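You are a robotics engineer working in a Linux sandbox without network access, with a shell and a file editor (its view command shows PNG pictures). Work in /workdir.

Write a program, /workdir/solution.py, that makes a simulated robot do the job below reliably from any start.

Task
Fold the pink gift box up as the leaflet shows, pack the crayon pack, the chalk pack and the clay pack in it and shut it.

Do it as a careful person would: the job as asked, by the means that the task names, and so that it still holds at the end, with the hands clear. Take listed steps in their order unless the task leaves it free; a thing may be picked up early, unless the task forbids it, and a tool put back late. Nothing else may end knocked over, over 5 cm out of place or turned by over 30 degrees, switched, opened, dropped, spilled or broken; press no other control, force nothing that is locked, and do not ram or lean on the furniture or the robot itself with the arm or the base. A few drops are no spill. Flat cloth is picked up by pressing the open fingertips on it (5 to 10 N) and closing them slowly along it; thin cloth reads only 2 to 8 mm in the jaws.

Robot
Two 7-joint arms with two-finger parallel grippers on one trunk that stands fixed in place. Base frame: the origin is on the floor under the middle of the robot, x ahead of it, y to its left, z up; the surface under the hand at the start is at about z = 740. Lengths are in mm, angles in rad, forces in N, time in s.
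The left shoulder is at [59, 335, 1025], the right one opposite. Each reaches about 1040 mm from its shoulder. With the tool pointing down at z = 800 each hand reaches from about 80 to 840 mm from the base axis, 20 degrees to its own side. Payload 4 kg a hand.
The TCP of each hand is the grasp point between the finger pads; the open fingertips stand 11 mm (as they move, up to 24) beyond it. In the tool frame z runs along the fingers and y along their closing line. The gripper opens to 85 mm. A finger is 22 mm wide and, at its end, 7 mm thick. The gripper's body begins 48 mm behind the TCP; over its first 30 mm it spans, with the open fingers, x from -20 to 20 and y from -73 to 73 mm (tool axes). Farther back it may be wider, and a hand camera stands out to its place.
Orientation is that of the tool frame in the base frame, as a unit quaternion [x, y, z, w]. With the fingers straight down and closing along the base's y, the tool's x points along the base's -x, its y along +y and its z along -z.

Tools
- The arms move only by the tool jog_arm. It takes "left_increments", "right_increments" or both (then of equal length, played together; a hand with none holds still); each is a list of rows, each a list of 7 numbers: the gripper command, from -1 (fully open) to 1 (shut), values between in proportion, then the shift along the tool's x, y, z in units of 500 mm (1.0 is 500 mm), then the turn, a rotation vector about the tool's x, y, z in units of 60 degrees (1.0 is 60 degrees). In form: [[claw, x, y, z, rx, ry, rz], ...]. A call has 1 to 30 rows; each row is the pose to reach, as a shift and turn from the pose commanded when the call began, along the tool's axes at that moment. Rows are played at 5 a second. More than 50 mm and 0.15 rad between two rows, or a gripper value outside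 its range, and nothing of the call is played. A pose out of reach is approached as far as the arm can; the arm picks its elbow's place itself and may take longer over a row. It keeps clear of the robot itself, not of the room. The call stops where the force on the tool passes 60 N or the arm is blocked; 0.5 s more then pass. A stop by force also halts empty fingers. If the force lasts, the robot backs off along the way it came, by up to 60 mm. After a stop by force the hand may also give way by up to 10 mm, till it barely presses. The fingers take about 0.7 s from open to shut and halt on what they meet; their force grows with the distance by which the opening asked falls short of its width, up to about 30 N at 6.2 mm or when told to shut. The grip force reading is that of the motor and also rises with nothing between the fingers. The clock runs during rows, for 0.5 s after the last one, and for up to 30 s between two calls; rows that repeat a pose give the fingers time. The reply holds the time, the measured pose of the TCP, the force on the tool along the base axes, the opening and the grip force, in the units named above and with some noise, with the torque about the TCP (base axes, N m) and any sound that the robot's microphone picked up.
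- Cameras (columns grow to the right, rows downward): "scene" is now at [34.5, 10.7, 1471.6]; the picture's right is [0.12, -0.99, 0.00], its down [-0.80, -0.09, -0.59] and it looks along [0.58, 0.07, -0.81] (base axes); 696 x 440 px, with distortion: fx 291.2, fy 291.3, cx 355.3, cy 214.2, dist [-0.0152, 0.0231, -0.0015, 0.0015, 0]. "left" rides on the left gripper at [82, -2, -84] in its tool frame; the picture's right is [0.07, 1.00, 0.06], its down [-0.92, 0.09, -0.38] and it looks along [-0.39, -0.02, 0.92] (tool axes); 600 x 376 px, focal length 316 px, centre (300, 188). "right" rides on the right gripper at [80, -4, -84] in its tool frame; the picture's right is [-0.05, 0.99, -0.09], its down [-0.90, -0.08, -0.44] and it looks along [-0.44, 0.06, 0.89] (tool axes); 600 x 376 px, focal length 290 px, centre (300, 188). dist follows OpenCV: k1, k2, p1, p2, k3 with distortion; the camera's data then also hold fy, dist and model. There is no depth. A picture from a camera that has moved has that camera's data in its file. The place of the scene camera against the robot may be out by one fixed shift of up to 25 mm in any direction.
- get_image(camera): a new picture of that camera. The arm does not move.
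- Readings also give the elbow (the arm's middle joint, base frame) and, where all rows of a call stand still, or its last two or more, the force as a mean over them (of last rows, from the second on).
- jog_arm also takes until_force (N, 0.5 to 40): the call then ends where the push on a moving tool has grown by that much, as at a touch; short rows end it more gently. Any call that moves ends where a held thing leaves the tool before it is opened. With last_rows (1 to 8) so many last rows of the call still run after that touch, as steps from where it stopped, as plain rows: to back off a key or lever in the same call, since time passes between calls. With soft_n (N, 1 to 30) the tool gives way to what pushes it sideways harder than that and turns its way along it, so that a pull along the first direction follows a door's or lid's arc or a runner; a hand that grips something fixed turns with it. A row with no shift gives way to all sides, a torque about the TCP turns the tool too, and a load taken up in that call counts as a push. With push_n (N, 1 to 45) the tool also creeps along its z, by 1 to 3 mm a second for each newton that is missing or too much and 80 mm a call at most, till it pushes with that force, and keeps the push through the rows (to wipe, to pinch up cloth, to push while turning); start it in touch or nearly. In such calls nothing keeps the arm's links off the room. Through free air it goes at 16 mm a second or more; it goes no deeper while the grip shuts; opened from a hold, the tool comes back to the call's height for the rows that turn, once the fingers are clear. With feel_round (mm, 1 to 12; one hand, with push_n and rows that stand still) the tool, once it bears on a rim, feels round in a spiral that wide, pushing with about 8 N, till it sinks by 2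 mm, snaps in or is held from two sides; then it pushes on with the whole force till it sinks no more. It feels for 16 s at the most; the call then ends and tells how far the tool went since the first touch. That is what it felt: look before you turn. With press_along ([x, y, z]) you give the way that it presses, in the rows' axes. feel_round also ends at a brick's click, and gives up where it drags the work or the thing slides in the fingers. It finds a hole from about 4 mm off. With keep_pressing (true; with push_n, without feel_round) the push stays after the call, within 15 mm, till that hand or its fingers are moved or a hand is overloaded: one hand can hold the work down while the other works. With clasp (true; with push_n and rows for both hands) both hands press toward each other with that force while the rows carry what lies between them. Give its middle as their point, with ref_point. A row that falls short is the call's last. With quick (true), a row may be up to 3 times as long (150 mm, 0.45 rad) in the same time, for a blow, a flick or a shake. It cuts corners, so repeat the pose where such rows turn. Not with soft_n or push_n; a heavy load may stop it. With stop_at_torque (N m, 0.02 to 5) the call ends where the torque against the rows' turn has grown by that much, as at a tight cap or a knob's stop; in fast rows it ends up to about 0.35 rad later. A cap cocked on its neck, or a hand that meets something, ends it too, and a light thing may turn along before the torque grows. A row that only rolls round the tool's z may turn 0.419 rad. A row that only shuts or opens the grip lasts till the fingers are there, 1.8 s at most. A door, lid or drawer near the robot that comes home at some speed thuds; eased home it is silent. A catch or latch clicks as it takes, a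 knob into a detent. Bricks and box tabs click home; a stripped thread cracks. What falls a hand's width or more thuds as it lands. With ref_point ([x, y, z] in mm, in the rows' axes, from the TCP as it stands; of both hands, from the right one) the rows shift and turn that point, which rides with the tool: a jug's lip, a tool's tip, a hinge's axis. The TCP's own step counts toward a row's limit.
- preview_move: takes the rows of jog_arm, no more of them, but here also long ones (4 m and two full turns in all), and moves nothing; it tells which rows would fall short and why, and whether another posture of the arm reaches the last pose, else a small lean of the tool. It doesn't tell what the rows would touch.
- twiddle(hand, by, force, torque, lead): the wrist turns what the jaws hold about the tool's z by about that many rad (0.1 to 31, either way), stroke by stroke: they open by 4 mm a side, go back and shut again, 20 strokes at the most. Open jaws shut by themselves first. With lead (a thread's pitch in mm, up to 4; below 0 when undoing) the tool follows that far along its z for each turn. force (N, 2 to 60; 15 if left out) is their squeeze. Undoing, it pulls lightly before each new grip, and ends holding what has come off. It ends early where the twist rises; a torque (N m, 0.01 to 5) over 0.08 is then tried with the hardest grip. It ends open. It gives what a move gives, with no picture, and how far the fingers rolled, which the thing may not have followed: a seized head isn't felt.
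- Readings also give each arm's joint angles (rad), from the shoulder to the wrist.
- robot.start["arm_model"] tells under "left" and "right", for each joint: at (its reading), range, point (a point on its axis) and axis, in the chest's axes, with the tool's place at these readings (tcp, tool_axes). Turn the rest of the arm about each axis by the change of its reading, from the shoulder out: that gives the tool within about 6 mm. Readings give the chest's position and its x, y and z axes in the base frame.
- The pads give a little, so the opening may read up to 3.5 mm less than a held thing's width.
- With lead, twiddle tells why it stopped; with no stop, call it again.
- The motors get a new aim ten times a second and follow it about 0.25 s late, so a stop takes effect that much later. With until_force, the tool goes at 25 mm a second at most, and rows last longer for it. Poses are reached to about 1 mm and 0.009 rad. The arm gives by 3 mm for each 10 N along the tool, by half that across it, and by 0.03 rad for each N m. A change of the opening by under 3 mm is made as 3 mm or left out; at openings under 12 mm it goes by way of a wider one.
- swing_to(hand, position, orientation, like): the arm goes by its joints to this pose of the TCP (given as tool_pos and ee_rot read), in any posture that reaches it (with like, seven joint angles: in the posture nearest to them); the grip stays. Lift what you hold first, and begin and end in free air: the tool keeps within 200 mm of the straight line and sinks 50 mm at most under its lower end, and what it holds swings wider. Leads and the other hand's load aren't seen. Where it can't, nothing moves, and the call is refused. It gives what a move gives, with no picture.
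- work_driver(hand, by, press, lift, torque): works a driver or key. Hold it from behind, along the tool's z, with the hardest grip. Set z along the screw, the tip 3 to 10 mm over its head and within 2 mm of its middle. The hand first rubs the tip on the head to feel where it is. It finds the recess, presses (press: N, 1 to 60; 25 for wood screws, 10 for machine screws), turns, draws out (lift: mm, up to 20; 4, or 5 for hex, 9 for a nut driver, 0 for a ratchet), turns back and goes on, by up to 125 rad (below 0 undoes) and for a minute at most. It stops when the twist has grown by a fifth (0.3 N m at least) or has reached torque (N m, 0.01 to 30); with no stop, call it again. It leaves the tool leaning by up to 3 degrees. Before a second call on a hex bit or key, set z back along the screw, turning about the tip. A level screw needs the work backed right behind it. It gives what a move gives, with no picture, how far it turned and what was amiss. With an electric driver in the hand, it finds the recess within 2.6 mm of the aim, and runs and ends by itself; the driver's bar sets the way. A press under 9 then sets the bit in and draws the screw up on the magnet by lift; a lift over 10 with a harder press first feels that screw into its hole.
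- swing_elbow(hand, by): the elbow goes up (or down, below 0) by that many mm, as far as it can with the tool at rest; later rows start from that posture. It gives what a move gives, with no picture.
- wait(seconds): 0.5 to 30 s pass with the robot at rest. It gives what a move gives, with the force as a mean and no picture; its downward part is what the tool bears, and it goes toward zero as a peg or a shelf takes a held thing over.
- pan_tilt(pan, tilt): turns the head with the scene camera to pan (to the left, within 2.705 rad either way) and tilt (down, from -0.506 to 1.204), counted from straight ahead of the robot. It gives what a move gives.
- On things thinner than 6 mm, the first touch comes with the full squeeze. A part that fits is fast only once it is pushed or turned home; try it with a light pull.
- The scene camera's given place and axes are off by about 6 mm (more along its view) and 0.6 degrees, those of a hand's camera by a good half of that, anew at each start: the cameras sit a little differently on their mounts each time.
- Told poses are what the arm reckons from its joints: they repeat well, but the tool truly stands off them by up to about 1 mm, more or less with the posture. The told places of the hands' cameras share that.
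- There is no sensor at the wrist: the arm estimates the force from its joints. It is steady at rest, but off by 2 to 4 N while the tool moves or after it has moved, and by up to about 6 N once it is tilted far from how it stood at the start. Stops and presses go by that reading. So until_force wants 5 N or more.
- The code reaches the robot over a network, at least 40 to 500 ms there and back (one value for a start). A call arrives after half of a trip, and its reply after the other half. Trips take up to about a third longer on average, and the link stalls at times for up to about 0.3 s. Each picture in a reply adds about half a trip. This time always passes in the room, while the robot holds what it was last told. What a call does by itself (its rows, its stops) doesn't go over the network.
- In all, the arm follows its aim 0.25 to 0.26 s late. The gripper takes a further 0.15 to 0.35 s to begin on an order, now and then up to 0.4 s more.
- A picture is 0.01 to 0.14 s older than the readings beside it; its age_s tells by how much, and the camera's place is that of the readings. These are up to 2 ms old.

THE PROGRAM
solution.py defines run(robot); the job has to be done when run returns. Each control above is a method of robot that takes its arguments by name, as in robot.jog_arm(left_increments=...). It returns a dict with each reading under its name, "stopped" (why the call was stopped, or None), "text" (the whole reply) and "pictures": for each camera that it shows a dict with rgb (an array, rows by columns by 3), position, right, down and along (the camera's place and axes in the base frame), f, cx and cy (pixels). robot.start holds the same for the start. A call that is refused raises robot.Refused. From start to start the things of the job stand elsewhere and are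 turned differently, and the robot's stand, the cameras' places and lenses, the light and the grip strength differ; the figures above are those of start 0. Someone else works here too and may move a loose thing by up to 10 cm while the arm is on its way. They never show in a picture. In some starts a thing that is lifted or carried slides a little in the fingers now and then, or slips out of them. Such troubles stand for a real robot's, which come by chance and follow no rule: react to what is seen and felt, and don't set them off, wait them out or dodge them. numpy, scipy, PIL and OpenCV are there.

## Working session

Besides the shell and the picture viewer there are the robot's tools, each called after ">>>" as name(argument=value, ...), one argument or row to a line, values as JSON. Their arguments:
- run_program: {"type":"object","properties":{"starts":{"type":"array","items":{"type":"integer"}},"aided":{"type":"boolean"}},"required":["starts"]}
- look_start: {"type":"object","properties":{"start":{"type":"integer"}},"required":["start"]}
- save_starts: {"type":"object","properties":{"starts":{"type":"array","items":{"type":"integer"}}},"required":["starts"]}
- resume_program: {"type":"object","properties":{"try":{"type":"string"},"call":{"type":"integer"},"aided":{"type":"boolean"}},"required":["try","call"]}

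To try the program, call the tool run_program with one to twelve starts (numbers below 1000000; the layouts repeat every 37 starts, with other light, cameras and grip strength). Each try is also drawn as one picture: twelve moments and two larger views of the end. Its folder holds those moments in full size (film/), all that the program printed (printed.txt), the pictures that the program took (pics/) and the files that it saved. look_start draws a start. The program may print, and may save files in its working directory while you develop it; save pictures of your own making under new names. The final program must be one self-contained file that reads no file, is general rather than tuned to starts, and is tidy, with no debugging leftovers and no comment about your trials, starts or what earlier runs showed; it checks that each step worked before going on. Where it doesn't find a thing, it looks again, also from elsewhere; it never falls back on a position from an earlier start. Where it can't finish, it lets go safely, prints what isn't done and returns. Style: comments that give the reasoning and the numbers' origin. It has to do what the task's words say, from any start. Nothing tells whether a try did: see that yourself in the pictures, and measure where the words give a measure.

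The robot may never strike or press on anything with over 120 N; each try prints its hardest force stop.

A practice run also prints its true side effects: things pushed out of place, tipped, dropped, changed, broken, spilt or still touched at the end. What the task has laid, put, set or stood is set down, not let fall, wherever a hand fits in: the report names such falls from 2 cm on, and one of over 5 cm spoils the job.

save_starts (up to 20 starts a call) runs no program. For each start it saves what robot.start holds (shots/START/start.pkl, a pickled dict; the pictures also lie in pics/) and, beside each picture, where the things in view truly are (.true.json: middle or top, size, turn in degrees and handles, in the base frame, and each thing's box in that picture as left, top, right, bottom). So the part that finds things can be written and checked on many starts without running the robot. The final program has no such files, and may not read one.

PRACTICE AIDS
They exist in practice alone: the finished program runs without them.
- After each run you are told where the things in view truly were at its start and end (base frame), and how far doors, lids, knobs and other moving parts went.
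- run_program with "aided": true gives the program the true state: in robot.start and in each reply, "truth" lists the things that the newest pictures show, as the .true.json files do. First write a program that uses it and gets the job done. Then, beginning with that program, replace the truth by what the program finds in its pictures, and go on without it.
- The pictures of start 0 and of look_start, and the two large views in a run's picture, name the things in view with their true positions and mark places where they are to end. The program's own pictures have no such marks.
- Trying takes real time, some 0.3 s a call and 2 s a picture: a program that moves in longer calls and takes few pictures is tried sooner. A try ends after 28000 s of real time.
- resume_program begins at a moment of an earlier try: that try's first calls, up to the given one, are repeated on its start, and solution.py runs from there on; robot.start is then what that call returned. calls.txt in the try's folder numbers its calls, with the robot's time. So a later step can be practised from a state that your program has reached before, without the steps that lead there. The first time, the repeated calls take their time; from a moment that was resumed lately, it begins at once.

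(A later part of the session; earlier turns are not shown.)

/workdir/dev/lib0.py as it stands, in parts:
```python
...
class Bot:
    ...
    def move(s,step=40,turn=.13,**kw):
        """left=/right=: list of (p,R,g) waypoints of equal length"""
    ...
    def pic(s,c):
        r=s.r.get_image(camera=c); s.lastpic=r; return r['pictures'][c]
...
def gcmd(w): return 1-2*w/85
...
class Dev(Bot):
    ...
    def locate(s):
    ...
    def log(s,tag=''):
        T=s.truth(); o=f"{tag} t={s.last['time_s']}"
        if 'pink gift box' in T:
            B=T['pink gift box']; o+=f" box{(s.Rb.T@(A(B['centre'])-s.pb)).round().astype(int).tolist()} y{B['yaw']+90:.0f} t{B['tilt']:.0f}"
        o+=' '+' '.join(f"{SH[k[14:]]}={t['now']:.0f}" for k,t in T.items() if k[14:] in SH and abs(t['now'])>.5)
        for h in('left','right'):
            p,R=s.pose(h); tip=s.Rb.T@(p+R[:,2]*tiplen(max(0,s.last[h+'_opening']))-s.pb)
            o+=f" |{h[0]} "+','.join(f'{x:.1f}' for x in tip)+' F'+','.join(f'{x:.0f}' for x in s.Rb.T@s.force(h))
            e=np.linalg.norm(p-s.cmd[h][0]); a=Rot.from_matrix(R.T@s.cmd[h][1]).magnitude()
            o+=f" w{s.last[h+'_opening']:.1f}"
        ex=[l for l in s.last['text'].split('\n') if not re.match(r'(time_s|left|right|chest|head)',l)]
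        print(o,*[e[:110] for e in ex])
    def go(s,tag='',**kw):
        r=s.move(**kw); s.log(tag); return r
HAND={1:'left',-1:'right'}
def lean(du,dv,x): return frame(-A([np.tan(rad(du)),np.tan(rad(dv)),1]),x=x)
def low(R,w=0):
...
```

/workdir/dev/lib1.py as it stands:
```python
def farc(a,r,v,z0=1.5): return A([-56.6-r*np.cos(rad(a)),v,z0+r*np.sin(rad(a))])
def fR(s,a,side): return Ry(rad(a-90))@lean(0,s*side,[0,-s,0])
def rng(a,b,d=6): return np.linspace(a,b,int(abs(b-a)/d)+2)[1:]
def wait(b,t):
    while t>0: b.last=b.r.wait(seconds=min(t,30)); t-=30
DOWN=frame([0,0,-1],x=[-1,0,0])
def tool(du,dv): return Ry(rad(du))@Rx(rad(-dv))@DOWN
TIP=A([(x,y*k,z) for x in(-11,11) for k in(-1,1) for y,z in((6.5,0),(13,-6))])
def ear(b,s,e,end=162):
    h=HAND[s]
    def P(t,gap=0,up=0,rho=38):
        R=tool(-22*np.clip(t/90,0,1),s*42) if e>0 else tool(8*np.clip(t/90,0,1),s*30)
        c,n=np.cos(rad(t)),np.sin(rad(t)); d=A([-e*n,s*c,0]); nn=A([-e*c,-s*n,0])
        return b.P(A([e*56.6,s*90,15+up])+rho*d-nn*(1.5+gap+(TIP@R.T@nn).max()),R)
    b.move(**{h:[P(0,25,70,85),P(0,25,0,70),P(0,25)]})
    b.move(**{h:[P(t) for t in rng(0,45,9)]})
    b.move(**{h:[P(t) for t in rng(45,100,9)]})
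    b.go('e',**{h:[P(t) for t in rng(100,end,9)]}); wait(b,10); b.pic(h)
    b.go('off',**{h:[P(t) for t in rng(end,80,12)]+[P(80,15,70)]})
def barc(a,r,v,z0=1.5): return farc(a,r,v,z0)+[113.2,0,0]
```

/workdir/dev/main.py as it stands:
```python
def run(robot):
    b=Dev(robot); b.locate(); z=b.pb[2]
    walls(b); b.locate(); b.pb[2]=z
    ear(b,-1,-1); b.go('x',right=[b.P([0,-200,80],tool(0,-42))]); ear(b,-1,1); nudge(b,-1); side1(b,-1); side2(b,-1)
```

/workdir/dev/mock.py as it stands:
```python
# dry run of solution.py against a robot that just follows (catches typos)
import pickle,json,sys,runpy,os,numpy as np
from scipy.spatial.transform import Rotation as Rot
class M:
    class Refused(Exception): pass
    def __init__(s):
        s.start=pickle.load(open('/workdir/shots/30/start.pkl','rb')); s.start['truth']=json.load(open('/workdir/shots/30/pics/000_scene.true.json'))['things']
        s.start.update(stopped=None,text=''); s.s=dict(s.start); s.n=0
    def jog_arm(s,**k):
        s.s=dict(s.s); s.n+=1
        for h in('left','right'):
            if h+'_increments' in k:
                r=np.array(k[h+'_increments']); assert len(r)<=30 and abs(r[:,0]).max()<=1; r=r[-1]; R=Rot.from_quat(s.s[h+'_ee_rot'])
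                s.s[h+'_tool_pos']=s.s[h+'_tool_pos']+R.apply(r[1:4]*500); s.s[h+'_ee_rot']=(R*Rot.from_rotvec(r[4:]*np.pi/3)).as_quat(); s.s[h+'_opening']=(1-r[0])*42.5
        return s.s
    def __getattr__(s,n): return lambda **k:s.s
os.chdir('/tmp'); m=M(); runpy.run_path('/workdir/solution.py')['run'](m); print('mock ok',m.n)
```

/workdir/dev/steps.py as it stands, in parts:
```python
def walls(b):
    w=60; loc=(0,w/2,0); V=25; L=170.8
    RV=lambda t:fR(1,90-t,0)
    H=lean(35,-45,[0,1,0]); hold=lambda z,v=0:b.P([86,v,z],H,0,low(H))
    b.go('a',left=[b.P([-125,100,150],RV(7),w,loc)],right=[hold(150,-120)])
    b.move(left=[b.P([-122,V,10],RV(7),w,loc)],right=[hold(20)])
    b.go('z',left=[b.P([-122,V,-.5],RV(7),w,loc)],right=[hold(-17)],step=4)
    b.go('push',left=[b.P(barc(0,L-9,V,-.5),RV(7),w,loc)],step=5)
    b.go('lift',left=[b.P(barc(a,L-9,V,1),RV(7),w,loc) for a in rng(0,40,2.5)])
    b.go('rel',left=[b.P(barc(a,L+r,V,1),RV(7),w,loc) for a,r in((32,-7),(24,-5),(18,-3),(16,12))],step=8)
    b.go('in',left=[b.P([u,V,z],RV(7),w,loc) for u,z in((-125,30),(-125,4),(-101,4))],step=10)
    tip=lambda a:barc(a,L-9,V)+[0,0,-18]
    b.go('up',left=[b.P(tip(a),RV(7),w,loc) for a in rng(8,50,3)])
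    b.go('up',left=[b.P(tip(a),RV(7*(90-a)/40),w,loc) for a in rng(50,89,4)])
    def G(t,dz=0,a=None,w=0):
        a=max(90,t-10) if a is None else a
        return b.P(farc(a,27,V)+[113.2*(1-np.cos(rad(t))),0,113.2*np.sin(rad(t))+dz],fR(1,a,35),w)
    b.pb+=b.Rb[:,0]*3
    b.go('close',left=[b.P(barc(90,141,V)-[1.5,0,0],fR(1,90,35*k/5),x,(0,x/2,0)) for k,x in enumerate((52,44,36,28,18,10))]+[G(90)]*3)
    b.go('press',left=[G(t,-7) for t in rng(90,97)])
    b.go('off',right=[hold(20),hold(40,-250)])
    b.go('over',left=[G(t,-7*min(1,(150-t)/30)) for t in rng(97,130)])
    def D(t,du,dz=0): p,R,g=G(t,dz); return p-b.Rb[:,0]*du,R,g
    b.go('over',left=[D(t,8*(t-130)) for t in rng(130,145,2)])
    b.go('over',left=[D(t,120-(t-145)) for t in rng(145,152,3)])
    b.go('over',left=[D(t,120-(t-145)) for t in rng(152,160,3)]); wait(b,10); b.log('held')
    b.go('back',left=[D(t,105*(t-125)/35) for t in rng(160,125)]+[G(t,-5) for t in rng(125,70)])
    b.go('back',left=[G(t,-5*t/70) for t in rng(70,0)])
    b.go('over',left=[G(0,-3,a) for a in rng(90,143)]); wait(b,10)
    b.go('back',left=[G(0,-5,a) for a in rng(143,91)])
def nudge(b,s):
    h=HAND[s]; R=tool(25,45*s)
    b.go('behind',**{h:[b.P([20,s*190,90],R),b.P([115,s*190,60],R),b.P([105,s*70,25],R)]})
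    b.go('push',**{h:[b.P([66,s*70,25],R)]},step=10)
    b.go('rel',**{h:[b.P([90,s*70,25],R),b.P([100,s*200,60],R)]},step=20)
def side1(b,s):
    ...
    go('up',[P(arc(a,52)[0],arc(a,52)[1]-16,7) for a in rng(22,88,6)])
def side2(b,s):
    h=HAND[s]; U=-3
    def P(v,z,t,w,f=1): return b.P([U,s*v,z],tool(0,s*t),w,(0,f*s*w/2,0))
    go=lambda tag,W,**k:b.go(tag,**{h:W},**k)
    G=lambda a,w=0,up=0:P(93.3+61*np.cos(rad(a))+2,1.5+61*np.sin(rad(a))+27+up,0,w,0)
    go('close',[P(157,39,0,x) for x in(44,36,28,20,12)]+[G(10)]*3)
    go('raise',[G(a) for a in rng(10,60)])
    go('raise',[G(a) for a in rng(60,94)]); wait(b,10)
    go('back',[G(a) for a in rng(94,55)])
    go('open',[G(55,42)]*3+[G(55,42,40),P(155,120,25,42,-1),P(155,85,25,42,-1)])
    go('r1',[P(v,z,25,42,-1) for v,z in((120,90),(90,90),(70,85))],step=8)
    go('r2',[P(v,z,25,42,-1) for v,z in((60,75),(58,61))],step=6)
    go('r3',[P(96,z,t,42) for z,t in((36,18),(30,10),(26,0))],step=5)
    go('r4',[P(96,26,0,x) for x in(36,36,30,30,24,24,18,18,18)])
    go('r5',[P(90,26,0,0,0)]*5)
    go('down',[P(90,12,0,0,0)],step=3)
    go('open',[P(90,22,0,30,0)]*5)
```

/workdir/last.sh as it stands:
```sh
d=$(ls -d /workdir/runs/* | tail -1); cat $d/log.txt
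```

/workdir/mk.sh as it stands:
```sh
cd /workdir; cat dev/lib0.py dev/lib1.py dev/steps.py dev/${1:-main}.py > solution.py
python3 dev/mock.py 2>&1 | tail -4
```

```bash
cd /workdir; sh last.sh | cut -c1-260
```

```text
cage t=200.5 box[0, 0, 6] y-3 t3 RO=90 RI=122 rfe=90 RT=53 F=91 lfe=-1 B=81 lid=10 |l -55.7,22.4,21.9 F1,-1,-2 w3.3 |r 0.3,-89.7,3.1 F-2,1,10 w18.0
Loff t=203.3 box[0, 0, 2] y-3 t0 RO=90 RI=121 rfe=90 RT=53 lfe=-1 F=89 B=81 lid=10 |l -55.2,74.4,97.0 F1,-1,-2 w24.0 |r 0.5,-89.9,2.3 F-2,1,9 w18.0
behind t=207.8 box[0, 0, 2] y-3 t0 RO=90 RI=121 rfe=90 RT=53 B=81 F=87 lid=10 |l 104.2,70.3,24.6 F-0,-1,-2 w0.0 |r 0.5,-89.9,2.3 F-2,1,9 w18.0
push t=209.4 box[-3, -2, 2] y-1 t0 RO=90 RI=120 RT=52 rfe=90 B=81 F=83 lid=10 |l 68.9,70.9,25.0 F1,0,-2 w0.0 |r 0.3,-90.0,2.4 F-2,1,9 w18.0
pinch t=211.9 box[-1, -1, 21] y-2 t1 RO=90 RI=121 RT=59 rfe=90 B=82 F=83 lid=11 |l 69.0,70.9,25.0 F1,0,-2 w0.0 |r -0.1,-90.4,22.0 F-3,2,1 w9.6
down t=213.5 box[-1, 0, 11] y-2 t2 RO=90 RI=120 RT=60 rfe=90 B=82 F=83 lid=11 |l 69.0,70.7,24.8 F2,-0,-3 w0.0 |r 0.0,-90.3,10.7 F-3,-0,2 w9.6
open t=215.9 box[-5, -11, 12] y-1 t8 RI=110 RO=89 RT=46 rfe=90 B=82 F=82 lid=11 LI=1 |l 68.9,70.9,25.0 F1,0,-2 w0.0 |r -0.3,-90.1,20.2 F-3,0,-1 w30.9
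```

```bash
cd /workdir; cat > dev/e6.py <<'E'
def run(robot):
    b=Dev(robot); b.locate(); b.pb[2]=743.4; s=-1;h='right'
    def P(u,z,t,w): return b.P([u,s*89.5,z],tool(-t,0),w)
    go=lambda tag,W,**k:b.go(tag,**{h:W},**k)
    go('cage',[P(0,22,0,24)]*3+[P(8,-3,0,24)],step=5)
    p,R=b.cmd['left']; b.go('Loff',left=[(p,R,gcmd(24))]*4+[(p-R[:,2]*90,R,gcmd(24))])
    R=tool(0,62); L=lambda v,z:b.P([-32,v,z],R,0,(0,6.5,0))
    b.go('over',left=[L(20,110),L(-87,85),L(-87,70)])
    for z in(58,50,42): b.go('press',left=[L(-87,z)],step=3)
    wait(b,10); b.log('w')
    b.pic(h)
    go('pinch',[P(8,0,0,0)]*5)
    b.go('off',left=[L(-87,85),L(20,110)])
    go('open',[P(8,0,0,40)]*5+[P(8,30,0,40)])
E
sh mk.sh e6
```

```text
mock ok 11
```

>>> resume_program(
  try="029_start30",
  call=61,
  aided=true,
)

```text
start 30: the program ran to its end; ended at 230 s after 11 calls; force stops 0; side effects: gift box right side is still touched; gift box right inner is still touched; picture: runs/032_start30/film.png
truly, at the start (base frame, mm): pink gift box middle [450.0, 192.0, 745.0], turned -92.0 degrees; crayon pack middle [746.0, -181.0, 758.0], turned 84.0 degrees; pink gift box inside top [454.0, 192.0, 746.0], turned -92.0 degrees; chalk pack middle [667.0, -203.0, 761.0], turned -95.0 degrees; clay pack middle [593.0, -215.0, 759.0], turned -42.0 degrees; orange paint bottle middle [447.0, -338.0, 806.0], turned -78.0 degrees; gift board middle [678.0, -205.0, 746.0], turned 104.0 degrees; pink gift box front wall middle [365.0, 195.0, 745.0], turned to 0.0 degrees (shut 90.0, open 0.0); pink gift box right inner wall middle [443.0, 5.0, 745.0], turned to 0.0 degrees (shut 90.0, open 0.0); pink gift box right outer wall middle [446.0, 69.0, 745.0], turned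 to -0.0 degrees (shut 90.0, open 0.0); pink gift box back wall middle [536.0, 189.0, 745.0], turned to -0.0 degrees (shut 90.0, open 0.0); pink gift box right front ear middle [362.0, 80.0, 745.0], turned to -0.0 degrees (shut 90.0, open 0.0); pink gift box right wall top middle [444.0, 37.0, 745.0], turned to 0.0 degrees (shut 90.0, open 0.0); pink gift box left outer wall middle [455.0, 314.0, 745.0], turned to -0.0 degrees (shut 90.0, open 0.0); pink gift box left front ear middle [371.0, 310.0, 745.0], turned to -0.0 degrees (shut 90.0, open 0.0); pink gift box right back ear middle [530.0, 74.0, 745.0], turned to 0.0 degrees (shut 90.0, open 0.0)
truly, at the end (base frame, mm): pink gift box middle [455.0, 176.0, 761.0], turned -93.0 degrees; crayon pack middle [746.0, -181.0, 758.0], turned 84.0 degrees; pink gift box inside top [459.0, 176.0, 762.0], turned -93.0 degrees; chalk pack middle [667.0, -203.0, 761.0], turned -95.0 degrees; clay pack middle [593.0, -215.0, 759.0], turned -42.0 degrees; pink gift box right inner wall middle [451.0, 106.0, 807.0], turned to 102.3 degrees (shut 90.0, open 0.0); pink gift box right outer wall middle [450.0, 84.0, 796.0], turned to 87.3 degrees (shut 90.0, open 0.0); pink gift box right wall top middle [450.0, 87.0, 828.0], turned to 40.2 degrees (shut 90.0, open 0.0); pink gift box right front ear middle [415.0, 90.0, 798.0], turned to 89.3 degrees (shut 90.0, open 0.0); pink gift box back wall middle [516.0, 175.0, 789.0], turned to 81.5 degrees (shut 90.0, open 0.0); pink gift box front wall middle [395.0, 181.0, 789.0], turned to 82.4 degrees (shut 90.0, open 0.0); pink gift box right lid wing middle [513.0, 78.0, 881.0], turned to 0.1 degrees (shut 90.0, open 0.0); pink gift box lid middle [518.0, 181.0, 873.0], turned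 to 10.6 degrees (shut 90.0, open 0.0); pink gift box left front ear middle [400.0, 295.0, 780.0], turned to -1.0 degrees (shut 90.0, open 0.0); pink gift box left lid wing middle [523.0, 284.0, 866.0], turned to 0.2 degrees (shut 90.0, open 0.0); pink gift box tuck flap middle [516.0, 187.0, 953.0], turned to 0.3 degrees (shut 90.0, open 0.0)
truly, parts that move: pink gift box front wall turns from 90 (shut) to 0 (open) degrees: 0 at the start, 0 to 90.6 on the way, 82.4 at the end; pink gift box right inner wall turns from 90 (shut) to 0 (open) degrees: 0 at the start, 0 to 121.7 on the way, 102.3 at the end; pink gift box right outer wall turns from 90 (shut) to 0 (open) degrees: -0 at the start, -0 to 90.4 on the way, 87.3 at the end; pink gift box back wall turns from 90 (shut) to 0 (open) degrees: -0 at the start, -0 to 81.5 on the way, 81.5 at the end; pink gift box right front ear turns from 90 (shut) to 0 (open) degrees: -0 at the start, -0 to 90 on the way, 89.3 at the end; pink gift box right wall top turns from 90 (shut) to 0 (open) degrees: 0 at the start, 0 to 59.3 on the way, 40.2 at the end; pink gift box left outer wall turns from 90 (shut) to 0 (open) degrees: -0 at the start, -0 to -0 on the way, -0 at the end; pink gift box left front ear turns from 90 (shut) to 0 (open) degrees: -0 at the start, -1 to -0 on the way, -1 at the end
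```

```bash
cd /workdir; sh last.sh | cut -c1-260
```

```text
cage t=200.5 box[1, 0, 6] y-2 t3 RO=90 RI=122 RT=49 rfe=90 F=91 lfe=-1 B=81 lid=10 |l -55.2,22.5,21.9 F2,-0,-2 w3.3 |r 7.0,-88.3,2.9 F-6,1,12 w24.3
Loff t=203.3 box[1, 0, 2] y-2 t0 RO=90 RI=122 RT=49 rfe=90 lfe=-1 B=81 F=83 lid=10 |l -54.8,74.3,97.2 F1,-0,-2 w24.0 |r 7.9,-89.0,2.1 F-5,1,11 w24.0
over t=207.7 box[1, 0, 2] y-2 t0 RO=90 RI=121 RT=49 rfe=90 F=82 B=81 lid=10 lfe=-1 |l -31.7,-89.8,76.5 F1,-1,-2 w0.0 |r 7.9,-89.2,2.2 F-4,2,9 w24.0
press t=209.4 box[1, 0, 2] y-2 t0 RO=90 RI=120 RT=50 rfe=90 F=82 B=81 lid=10 lfe=-1 |l -31.2,-89.7,66.3 F0,0,3 w0.0 |r 7.9,-89.2,2.2 F-4,2,9 w24.0
press t=210.8 box[2, -1, 5] y-2 t2 RO=90 RI=114 RT=57 rfe=90 F=82 B=81 lid=10 lfe=-1 |l -30.3,-88.3,59.0 F2,5,4 w0.0 |r 8.2,-88.6,2.8 F-3,2,10 w24.3
press t=212.2 box[2, -1, 8] y-2 t4 RO=90 RI=114 RT=56 rfe=90 F=82 B=81 lid=10 lfe=-1 |l -30.5,-87.6,49.7 F2,6,3 w0.0 |r 8.1,-88.3,3.1 F-3,2,11 w24.3
w t=223.1 box[1, -3, 4] y-2 t2 RO=90 RI=114 RT=56 rfe=90 F=82 B=81 lid=10 lfe=-1 |l -30.1,-87.6,49.3 F3,5,2 w0.0 |r 8.4,-89.1,2.2 F-3,1,9 w24.3
pinch t=225.5 box[1, -3, 2] y-2 t0 RO=90 RI=121 RT=58 rfe=90 F=82 B=81 lid=10 lfe=-1 |l -30.8,-88.2,47.6 F3,4,-2 w0.0 |r 9.2,-93.1,2.8 F-3,-4,6 w9.6
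off t=227.4 box[3, -1, 2] y-3 t0 RO=90 RI=120 RT=59 rfe=90 B=82 lid=10 F=82 lfe=-1 |l -32.0,17.1,116.6 F1,1,-1 w0.0 |r 8.9,-90.9,2.4 F-3,-1,5 w9.3
open t=229.6 box[3, -17, 18] y-3 t4 RI=102 RO=87 RT=40 rfe=89 B=82 F=82 lid=11 lfe=-1 |l -31.8,17.0,116.4 F1,1,-1 w0.0 |r 8.6,-90.3,31.0 F-1,2,0 w41.1
```

```bash
cd /workdir; sed -i 's/R,0,(0,6.5,0))/R,0,(0,13,-20))/; s/+\[P(8,30,0,40)\]//' dev/e6.py; sh mk.sh e6
```

```text
mock ok 11
```

>>> resume_program(
  try="029_start30",
  call=61,
  aided=true,
)

```text
start 30: the program ran to its end; ended at 229 s after 11 calls; force stops 0; side effects: gift box is still touched; gift box right inner is still touched; picture: runs/033_start30/film.png
truly, at the start (base frame, mm): pink gift box middle [450.0, 192.0, 745.0], turned -92.0 degrees; crayon pack middle [746.0, -181.0, 758.0], turned 84.0 degrees; pink gift box inside top [454.0, 192.0, 746.0], turned -92.0 degrees; chalk pack middle [667.0, -203.0, 761.0], turned -95.0 degrees; clay pack middle [593.0, -215.0, 759.0], turned -42.0 degrees; orange paint bottle middle [447.0, -338.0, 806.0], turned -78.0 degrees; gift board middle [678.0, -205.0, 746.0], turned 104.0 degrees; pink gift box front wall middle [365.0, 195.0, 745.0], turned to 0.0 degrees (shut 90.0, open 0.0); pink gift box right inner wall middle [443.0, 5.0, 745.0], turned to 0.0 degrees (shut 90.0, open 0.0); pink gift box right outer wall middle [446.0, 69.0, 745.0], turned to -0.0 degrees (shut 90.0, open 0.0); pink gift box back wall middle [536.0, 189.0, 745.0], turned to -0.0 degrees (shut 90.0, open 0.0); pink gift box right front ear middle [362.0, 80.0, 745.0], turned to -0.0 degrees (shut 90.0, open 0.0); pink gift box right wall top middle [444.0, 37.0, 745.0], turned to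 0.0 degrees (shut 90.0, open 0.0); pink gift box left outer wall middle [455.0, 314.0, 745.0], turned to -0.0 degrees (shut 90.0, open 0.0); pink gift box left front ear middle [371.0, 310.0, 745.0], turned to -0.0 degrees (shut 90.0, open 0.0); pink gift box right back ear middle [530.0, 74.0, 745.0], turned to 0.0 degrees (shut 90.0, open 0.0)
truly, at the end (base frame, mm): pink gift box middle [457.0, 195.0, 745.0], turned -93.0 degrees; crayon pack middle [746.0, -181.0, 758.0], turned 84.0 degrees; pink gift box inside top [461.0, 195.0, 746.0], turned -93.0 degrees; chalk pack middle [667.0, -203.0, 761.0], turned -95.0 degrees; clay pack middle [593.0, -215.0, 759.0], turned -42.0 degrees; pink gift box right outer wall middle [453.0, 102.0, 774.0], turned to 89.3 degrees (shut 90.0, open 0.0); pink gift box right inner wall middle [453.0, 113.0, 778.0], turned to 106.9 degrees (shut 90.0, open 0.0); pink gift box right wall top middle [453.0, 104.0, 804.0], turned to 62.5 degrees (shut 90.0, open 0.0); pink gift box right front ear middle [417.0, 107.0, 775.0], turned to 89.4 degrees (shut 90.0, open 0.0); pink gift box front wall middle [397.0, 198.0, 773.0], turned to 82.6 degrees (shut 90.0, open 0.0); pink gift box lid middle [519.0, 192.0, 857.0], turned to 9.7 degrees (shut 90.0, open 0.0); pink gift box right lid wing middle [514.0, 89.0, 858.0], turned to 0.1 degrees (shut 90.0, open 0.0); pink gift box back wall middle [518.0, 192.0, 774.0], turned to 82.5 degrees (shut 90.0, open 0.0); pink gift box tuck flap middle [516.0, 192.0, 937.0], turned to 0.3 degrees (shut 90.0, open 0.0); pink gift box left lid wing middle [525.0, 295.0, 858.0], turned to 0.2 degrees (shut 90.0, open 0.0); pink gift box left front ear middle [403.0, 313.0, 772.0], turned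 to -0.9 degrees (shut 90.0, open 0.0)
truly, parts that move: pink gift box front wall turns from 90 (shut) to 0 (open) degrees: 0 at the start, 0 to 90.6 on the way, 82.6 at the end; pink gift box right inner wall turns from 90 (shut) to 0 (open) degrees: 0 at the start, 0 to 121.7 on the way, 106.9 at the end; pink gift box right outer wall turns from 90 (shut) to 0 (open) degrees: -0 at the start, -0 to 90.4 on the way, 89.3 at the end; pink gift box back wall turns from 90 (shut) to 0 (open) degrees: -0 at the start, -0 to 82.6 on the way, 82.5 at the end; pink gift box right front ear turns from 90 (shut) to 0 (open) degrees: -0 at the start, -0 to 90 on the way, 89.4 at the end; pink gift box right wall top turns from 90 (shut) to 0 (open) degrees: 0 at the start, 0 to 75.5 on the way, 62.5 at the end; pink gift box left outer wall turns from 90 (shut) to 0 (open) degrees: -0 at the start, -0 to -0 on the way, -0 at the end; pink gift box left front ear turns from 90 (shut) to 0 (open) degrees: -0 at the start, -1 to -0 on the way, -0.9 at the end
```

```bash
cd /workdir; sh last.sh | cut -c1-260 | tail -n +4
```

```text
press t=209.2 box[4, -5, 2] y-2 t0 RO=90 RI=112 RT=58 rfe=90 F=82 B=81 lid=11 lfe=-1 |l -32.6,-111.1,68.7 F-3,2,14 w0.0 |r 11.3,-91.1,1.6 F1,-4,8 w24.3
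press t=210.7 box[4, -5, 2] y-2 t0 RO=89 RI=101 RT=70 rfe=89 F=82 B=82 lid=11 lfe=-1 |l -32.2,-111.4,67.7 F-4,3,31 w0.0 |r 11.4,-91.0,1.7 F1,-3,8 w24.3
press t=212.1 box[4, -5, 2] y-2 t0 RI=96 RO=89 RT=75 rfe=89 F=82 B=82 lid=11 lfe=-1 |l -32.2,-111.8,67.6 F-5,5,49 w0.0 |r 11.4,-91.0,1.8 F2,-3,8 w24.3
w t=222.9 box[4, -6, 2] y-2 t0 RI=95 RO=89 RT=76 rfe=89 F=83 B=82 lid=10 lfe=-1 |l -31.7,-112.5,67.5 F-4,4,49 w0.0 |r 11.7,-91.3,1.7 F2,-3,7 w24.3
pinch t=225.3 box[4, -6, 2] y-2 t0 RO=90 RI=104 RT=71 rfe=89 F=83 B=82 lid=10 lfe=-1 |l -31.8,-112.3,67.7 F-4,4,49 w0.0 |r 11.4,-92.7,2.4 F0,-4,5 w14.7
off t=227.1 box[4, -1, 2] y-3 t0 RO=90 RI=111 RT=69 rfe=90 F=83 lid=9 B=83 lfe=-1 |l -31.8,-3.8,112.3 F0,1,-2 w0.0 |r 9.3,-90.8,2.3 F-2,-2,7 w9.3
open t=229.0 box[4, 2, 2] y-3 t0 RO=89 RI=107 RT=62 rfe=89 F=83 lid=10 B=82 lfe=-1 |l -31.7,-3.4,111.9 F0,1,-2 w0.0 |r 9.4,-90.5,1.6 F-2,0,6 w41.1
```

```bash
cd /workdir
python3 - <<'E'
s=open('dev/steps.py').read()
a=s.index("    b.go('over',left=[G(t,-7*min"); b=s.index("def nudge")
s=s[:a]+'''    def D(t,du,dz=0): p,R,g=G(t,dz); return p-b.Rb[:,0]*du,R,g
    b.go('over',left=[G(t,-6) for t in rng(97,122)]+[D(t,5*(t-122),-3) for t in rng(122,137,2)]+[D(137,68,-1)]); wait(b,8)
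    b.move(left=[D(t,68*(t-120)/17) for t in rng(137,120)]+[G(t,-4) for t in rng(120,70)])
    b.go('back',left=[G(t,-4*t/70) for t in rng(70,0)])
    b.go('over',left=[G(0,-3,a) for a in rng(90,140)])
    b.go('over',left=[G(0,-8,150)]); b.go('over',left=[G(0,-13,154)]); wait(b,10)
    b.go('back',left=[G(0,-5,a) for a in rng(154,91)])
def swap(b,s):
    G=lambda w,back=0,dz=0:b.P([-56.6,s*40,27+dz],fR(s,90,35),w,(0,0,back))
    h=HAND[s]; o=HAND[-s]
    b.go('take',**{h:[G(24,110),G(24,50),G(24)]+[G(0)]*4+[G(0,0,-5)]})
    p,R=b.cmd[o]; b.go('let',**{o:[(p+[0,0,4],R,gcmd(24))]*3+[(p-R[:,2]*70,R,gcmd(24))]})
'''+s[b:]
s=s.replace("fR(1,a,35),w)","fR(1,a,20),w)").replace("farc(a,27,V)","farc(a,33,V)").replace("barc(90,141,V)","barc(90,147,V)").replace("35*k/5","20*k/5")
s=s.replace("    go('r3'","""    if first:
        o=HAND[-s]; p,R=b.cmd[o]; E=lambda u,z:b.P([u,-s*89,z],fR(-s,68,15),0)
        b.go('let',**{o:[(p+[0,0,4],R,gcmd(24))]*3+[(p-R[:,2]*70,R,gcmd(24))]+[E(10,80)]*3})
        b.go('ear',**{o:[E(14,56),E(8,48),E(8,38)]},step=4)
    go('r3'""").replace("def side2(b,s)","def side2(b,s,first)")
for t in "'a' 'z' 'push' 'rel' 'in' 'behind' 'to' 'close' 'press' 'off'".split():
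    s=s.replace(f"b.go({t},","b.move(").replace(f"    go({t},","    go('',")
open('dev/steps.py','w').write(s)
l=open('dev/lib0.py').read().replace("r=s.move(**kw); s.log(tag); return r","r=s.move(**kw)\n        if tag: s.log(tag)\n        return r").replace("abs(t['now'])>.5","abs(t['now'])>2.5"); open('dev/lib0.py','w').write(l)
l=open('dev/lib1.py').read().replace("b.go('e',","b.move(").replace("; b.pic(h)",""); open('dev/lib1.py','w').write(l)
open('dev/main.py','w').write('''def ears(b,s):
    ear(b,s,-1,158); b.move(**{HAND[s]:[b.P([0,s*200,80],tool(0,s*42))]}); ear(b,s,1,164)
def run(robot):
    b=Dev(robot); b.locate(); z=b.pb[2]
    walls(b); b.locate(); b.pb[2]=z
    ears(b,-1); swap(b,-1); ears(b,1); nudge(b,1); side1(b,1); side2(b,1,True)
''')
E
sh mk.sh
```

```text
mock ok 66
```

>>> run_program(
  starts=[30],
  aided=true,
)

```text
start 30: the program ran to its end; ended at 254 s after 74 calls; force stops 0; side effects: gift box left side is still touched; gift box left inner is still touched; picture: runs/034_start30/film.png
truly, at the start (base frame, mm): pink gift box middle [450.0, 192.0, 745.0], turned -92.0 degrees; crayon pack middle [746.0, -181.0, 758.0], turned 84.0 degrees; pink gift box inside top [454.0, 192.0, 746.0], turned -92.0 degrees; chalk pack middle [667.0, -203.0, 761.0], turned -95.0 degrees; clay pack middle [593.0, -215.0, 759.0], turned -42.0 degrees; orange paint bottle middle [447.0, -338.0, 806.0], turned -78.0 degrees; gift board middle [678.0, -205.0, 746.0], turned 104.0 degrees; pink gift box front wall middle [365.0, 195.0, 745.0], turned to 0.0 degrees (shut 90.0, open 0.0); pink gift box right inner wall middle [443.0, 5.0, 745.0], turned to 0.0 degrees (shut 90.0, open 0.0); pink gift box right outer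 wall middle [446.0, 69.0, 745.0], turned to -0.0 degrees (shut 90.0, open 0.0); pink gift box back wall middle [536.0, 189.0, 745.0], turned to -0.0 degrees (shut 90.0, open 0.0); pink gift box right front ear middle [362.0, 80.0, 745.0], turned to -0.0 degrees (shut 90.0, open 0.0); pink gift box right wall top middle [444.0, 37.0, 745.0], turned to 0.0 degrees (shut 90.0, open 0.0); pink gift box left outer wall middle [455.0, 314.0, 745.0], turned to -0.0 degrees (shut 90.0, open 0.0); pink gift box left front ear middle [371.0, 310.0, 745.0], turned to -0.0 degrees (shut 90.0, open 0.0); pink gift box right back ear middle [530.0, 74.0, 745.0], turned to 0.0 degrees (shut 90.0, open 0.0)
truly, at the end (base frame, mm): pink gift box middle [452.0, 202.0, 745.0], turned -93.0 degrees; crayon pack middle [746.0, -181.0, 758.0], turned 84.0 degrees; pink gift box inside top [456.0, 201.0, 746.0], turned -93.0 degrees; chalk pack middle [667.0, -203.0, 761.0], turned -95.0 degrees; clay pack middle [593.0, -215.0, 759.0], turned -42.0 degrees; pink gift box left inner wall middle [456.0, 278.0, 783.0], turned to 112.3 degrees (shut 90.0, open 0.0); pink gift box left outer wall middle [457.0, 296.0, 774.0], turned to 88.1 degrees (shut 90.0, open 0.0); pink gift box left wall top middle [457.0, 294.0, 805.0], turned to 40.1 degrees (shut 90.0, open 0.0); pink gift box left front ear middle [425.0, 293.0, 772.0], turned to 89.4 degrees (shut 90.0, open 0.0); pink gift box right front ear middle [416.0, 115.0, 772.0], turned to 93.5 degrees (shut 90.0, open 0.0); pink gift box right outer wall middle [445.0, 79.0, 745.0], turned to 0.0 degrees (shut 90.0, open 0.0); pink gift box right wall top middle [444.0, 47.0, 745.0], turned to 0.0 degrees (shut 90.0, open 0.0);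 pink gift box right back ear middle [529.0, 83.0, 751.0], turned to -0.6 degrees (shut 90.0, open 0.0); pink gift box front wall middle [396.0, 205.0, 773.0], turned to 90.6 degrees (shut 90.0, open 0.0); pink gift box left back ear middle [541.0, 312.0, 752.0], turned to 0.1 degrees (shut 90.0, open 0.0); pink gift box right inner wall middle [442.0, 15.0, 745.0], turned to -0.0 degrees (shut 90.0, open 0.0)
truly, parts that move: pink gift box front wall turns from 90 (shut) to 0 (open) degrees: 0 at the start, -8.2 to 149.8 on the way, 90.6 at the end; pink gift box right inner wall turns from 90 (shut) to 0 (open) degrees: 0 at the start, 0 to 0 on the way, -0 at the end; pink gift box right outer wall turns from 90 (shut) to 0 (open) degrees: -0 at the start, -1.8 to 2.5 on the way, 0 at the end; pink gift box back wall turns from 90 (shut) to 0 (open) degrees: -0 at the start, -0 to 135.2 on the way, 14.5 at the end; pink gift box right front ear turns from 90 (shut) to 0 (open) degrees: -0 at the start, -33.9 to 157.8 on the way, 93.5 at the end; pink gift box right wall top turns from 90 (shut) to 0 (open) degrees: 0 at the start, 0 to 0 on the way, 0 at the end; pink gift box left outer wall turns from 90 (shut) to 0 (open) degrees: -0 at the start, -0.3 to 90.6 on the way, 88.1 at the end; pink gift box left front ear turns from 90 (shut) to 0 (open) degrees: -0 at the start, -33.9 to 157 on the way, 89.4 at the end
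```

```bash
cd /workdir; sh last.sh | cut -c1-230 | tail -n +5
```

```text
over t=39.5 box[28, 2, 42] y-2 t137 F=-8 B=135 |l 91.4,25.2,106.2 F-1,-0,0 w3.3 |r 85.2,-240.4,48.3 F-1,-2,3 w0.0
back t=54.9 box[2, 1, 2] y-2 t0 F=88 B=67 |l -55.6,24.6,35.1 F-0,-0,2 w3.3 |r 85.3,-240.4,48.3 F-2,-2,2 w0.0
over t=57.5 box[2, 2, 2] y-2 t0 F=138 lfe=-3 B=52 rfe=-3 |l -29.6,25.5,23.4 F-3,3,8 w3.3 |r 85.2,-240.3,48.5 F-4,-1,0 w0.0
over t=58.8 box[3, 1, 2] y-2 t0 F=144 lfe=-11 B=25 rfe=-11 |l -27.6,25.2,21.2 F-7,3,23 w5.1 |r 84.9,-240.6,48.5 F-4,-1,1 w0.0
over t=59.8 box[5, 1, 2] y-2 t0 F=148 lfe=-22 rfe=-22 |l -23.6,24.9,19.3 F-9,3,38 w4.5 |r 84.6,-240.7,48.7 F-2,-2,0 w0.0
back t=73.7 box[1, 1, 2] y-2 t0 F=91 lfe=-17 rfe=-17 B=9 |l -54.8,24.9,34.1 F-1,0,11 w2.7 |r 85.1,-240.6,48.2 F-3,-2,1 w0.0
off t=100.1 box[0, 0, 2] y-2 t0 F=91 lfe=-17 rfe=94 B=9 |l -54.9,23.8,33.9 F-1,0,11 w2.7 |r -23.9,-122.6,83.2 F-2,0,1 w0.0
off t=126.0 box[0, 0, 2] y-2 t0 F=91 lfe=-17 rfe=94 B=9 |l -54.9,23.7,33.9 F-0,-0,11 w2.7 |r 23.7,-120.7,83.4 F-1,-1,-1 w0.0
take t=132.4 box[0, 0, 2] y-2 t0 F=90 rfe=94 lfe=-17 B=9 |l -55.5,23.7,33.8 F-2,-0,11 w3.3 |r -55.9,-40.6,23.8 F-2,-4,10 w3.3
let t=134.2 box[0, 0, 2] y-2 t0 rfe=94 F=90 lfe=-17 B=9 |l -54.2,48.6,96.0 F-1,1,-2 w24.0 |r -56.1,-40.3,23.8 F-2,-5,9 w2.7
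off t=158.3 box[0, 1, 2] y-2 t0 rfe=94 F=90 lfe=94 B=9 |l -22.5,123.6,85.7 F1,1,-2 w0.0 |r -56.0,-39.4,23.3 F-2,-2,8 w2.7
  STOP stopped in row 10 (left hand): the arm was blocked (upper arm on something outside); the commanded pose is now the measured one
off t=183.0 box[0, 2, 2] y-2 t0 rfe=94 lfe=94 F=90 B=10 |l 22.6,87.9,30.3 F2,2,-1 w0.0 |r -56.1,-38.2,23.3 F-2,-2,2 w2.7 the left upper arm leant on something, up to 60 N hardest press of base, trunk or arm so far: 59 N stops so f
lift t=199.8 box[-1, -3, 2] y-2 t0 rfe=94 LI=50 F=90 LT=6 lfe=94 B=13 |l -2.2,161.9,49.1 F-1,9,10 w47.7 |r -57.2,-42.6,22.9 F-3,-7,5 w3.3 hardest press of base, trunk or arm so far: 59 N stops so far: 1
up t=208.2 box[0, 0, 2] y-2 t0 LI=67 rfe=94 LT=13 F=90 LO=9 lfe=94 B=14 |l -2.6,135.1,39.7 F0,4,0 w45.6 |r -56.1,-39.9,23.0 F-1,-4,3 w3.3 hardest press of base, trunk or arm so far: 59 N stops so far: 1
raise t=213.3 box[0, 1, 2] y-2 t0 LI=29 rfe=94 F=90 LO=60 lfe=94 B=14 |l -3.1,126.1,81.1 F-0,2,0 w2.7 |r -56.3,-39.0,22.9 F-0,-3,3 w3.3 hardest press of base, trunk or arm so far: 59 N stops so far: 1
raise t=215.3 box[0, 0, 2] y-2 t0 LI=3 rfe=94 F=90 LO=91 lfe=94 B=14 |l -3.0,92.2,89.8 F-1,4,2 w3.3 |r -55.9,-39.6,22.8 F-2,-4,2 w3.3 hardest press of base, trunk or arm so far: 59 N stops so far: 1
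back t=228.4 box[0, 1, 2] y-2 t0 LI=32 rfe=94 LT=3 F=90 LO=55 lfe=94 B=14 |l -3.3,130.2,78.5 F-0,-0,3 w2.7 |r -56.1,-38.8,22.7 F-2,-3,3 w2.7 hardest press of base, trunk or arm so far: 59 N stops so far: 1
open t=231.0 box[0, 1, 2] y-2 t0 rfe=94 LI=48 F=90 LT=6 LO=35 lfe=94 B=14 |l -3.0,174.0,76.5 F2,2,3 w42.0 |r -56.5,-38.8,22.8 F-2,-2,1 w2.7 hardest press of base, trunk or arm so far: 59 N stops so far: 1
r1 t=234.3 box[0, 1, 2] y-2 t0 LI=45 LT=8 rfe=94 F=90 LO=90 lfe=94 B=14 |l -3.7,89.1,75.8 F-1,1,-0 w41.7 |r -56.5,-38.8,22.9 F-2,-2,2 w2.7 hardest press of base, trunk or arm so far: 59 N stops so far: 1
r2 t=236.3 box[0, 1, 2] y-2 t0 LT=14 LI=84 LO=90 rfe=94 lfe=94 F=90 B=14 |l -3.0,76.7,52.3 F0,0,3 w42.0 |r -56.4,-38.7,22.7 F-2,-3,2 w2.7 hardest press of base, trunk or arm so far: 59 N stops so far: 1
let t=239.3 box[0, 1, 2] y-2 t0 LT=11 LI=87 LO=90 lfe=94 rfe=94 F=89 |l -3.2,76.6,52.3 F0,-1,2 w42.3 |r 9.2,-88.9,79.6 F-2,1,2 w0.0 hardest press of base, trunk or arm so far: 59 N stops so far: 1
ear t=242.8 box[0, 1, 2] y-2 t0 LT=10 LI=88 LO=90 rfe=94 lfe=94 F=90 |l -3.2,76.6,52.2 F-0,-0,2 w42.3 |r 8.3,-89.1,38.2 F-0,0,6 w0.0 hardest press of base, trunk or arm so far: 59 N stops so far: 1
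r3 t=244.8 box[-1, 0, 2] y-3 t0 LI=127 LT=9 LO=88 lfe=94 rfe=94 F=90 |l -2.9,74.7,26.6 F-1,-0,-1 w42.3 |r 8.0,-89.2,37.5 F-0,1,3 w0.0 hardest press of base, trunk or arm so far: 59 N stops so far: 1
r4 t=247.5 box[-1, 3, 2] y-2 t0 LI=136 LT=23 LO=90 lfe=90 rfe=92 F=91 |l -3.2,86.8,25.2 F-1,-0,-2 w20.4 |r 8.0,-89.2,37.8 F-1,-0,4 w0.0 hardest press of base, trunk or arm so far: 59 N stops so far: 1
r5 t=249.3 box[-1, 4, 2] y-2 t0 LT=35 LI=132 LO=91 lfe=90 rfe=92 F=91 |l -3.6,90.2,25.4 F-2,1,-2 w15.3 |r 8.0,-89.3,37.9 F-1,-0,4 w0.0 hardest press of base, trunk or arm so far: 59 N stops so far: 1
down t=251.7 box[-1, 3, 2] y-2 t0 LI=122 LO=90 LT=58 lfe=90 rfe=93 F=91 |l -2.5,92.9,19.7 F-6,8,19 w9.3 |r 7.9,-89.3,37.9 F-1,-0,3 w0.0 hardest press of base, trunk or arm so far: 59 N stops so far: 1
open t=253.5 box[-2, 9, 2] y-3 t0 LI=112 LO=88 LT=40 lfe=89 rfe=94 F=91 |l -3.7,89.4,21.6 F-1,1,-1 w30.3 |r 8.0,-89.2,37.6 F-0,-1,4 w0.0 hardest press of base, trunk or arm so far: 59 N stops so far: 1
```

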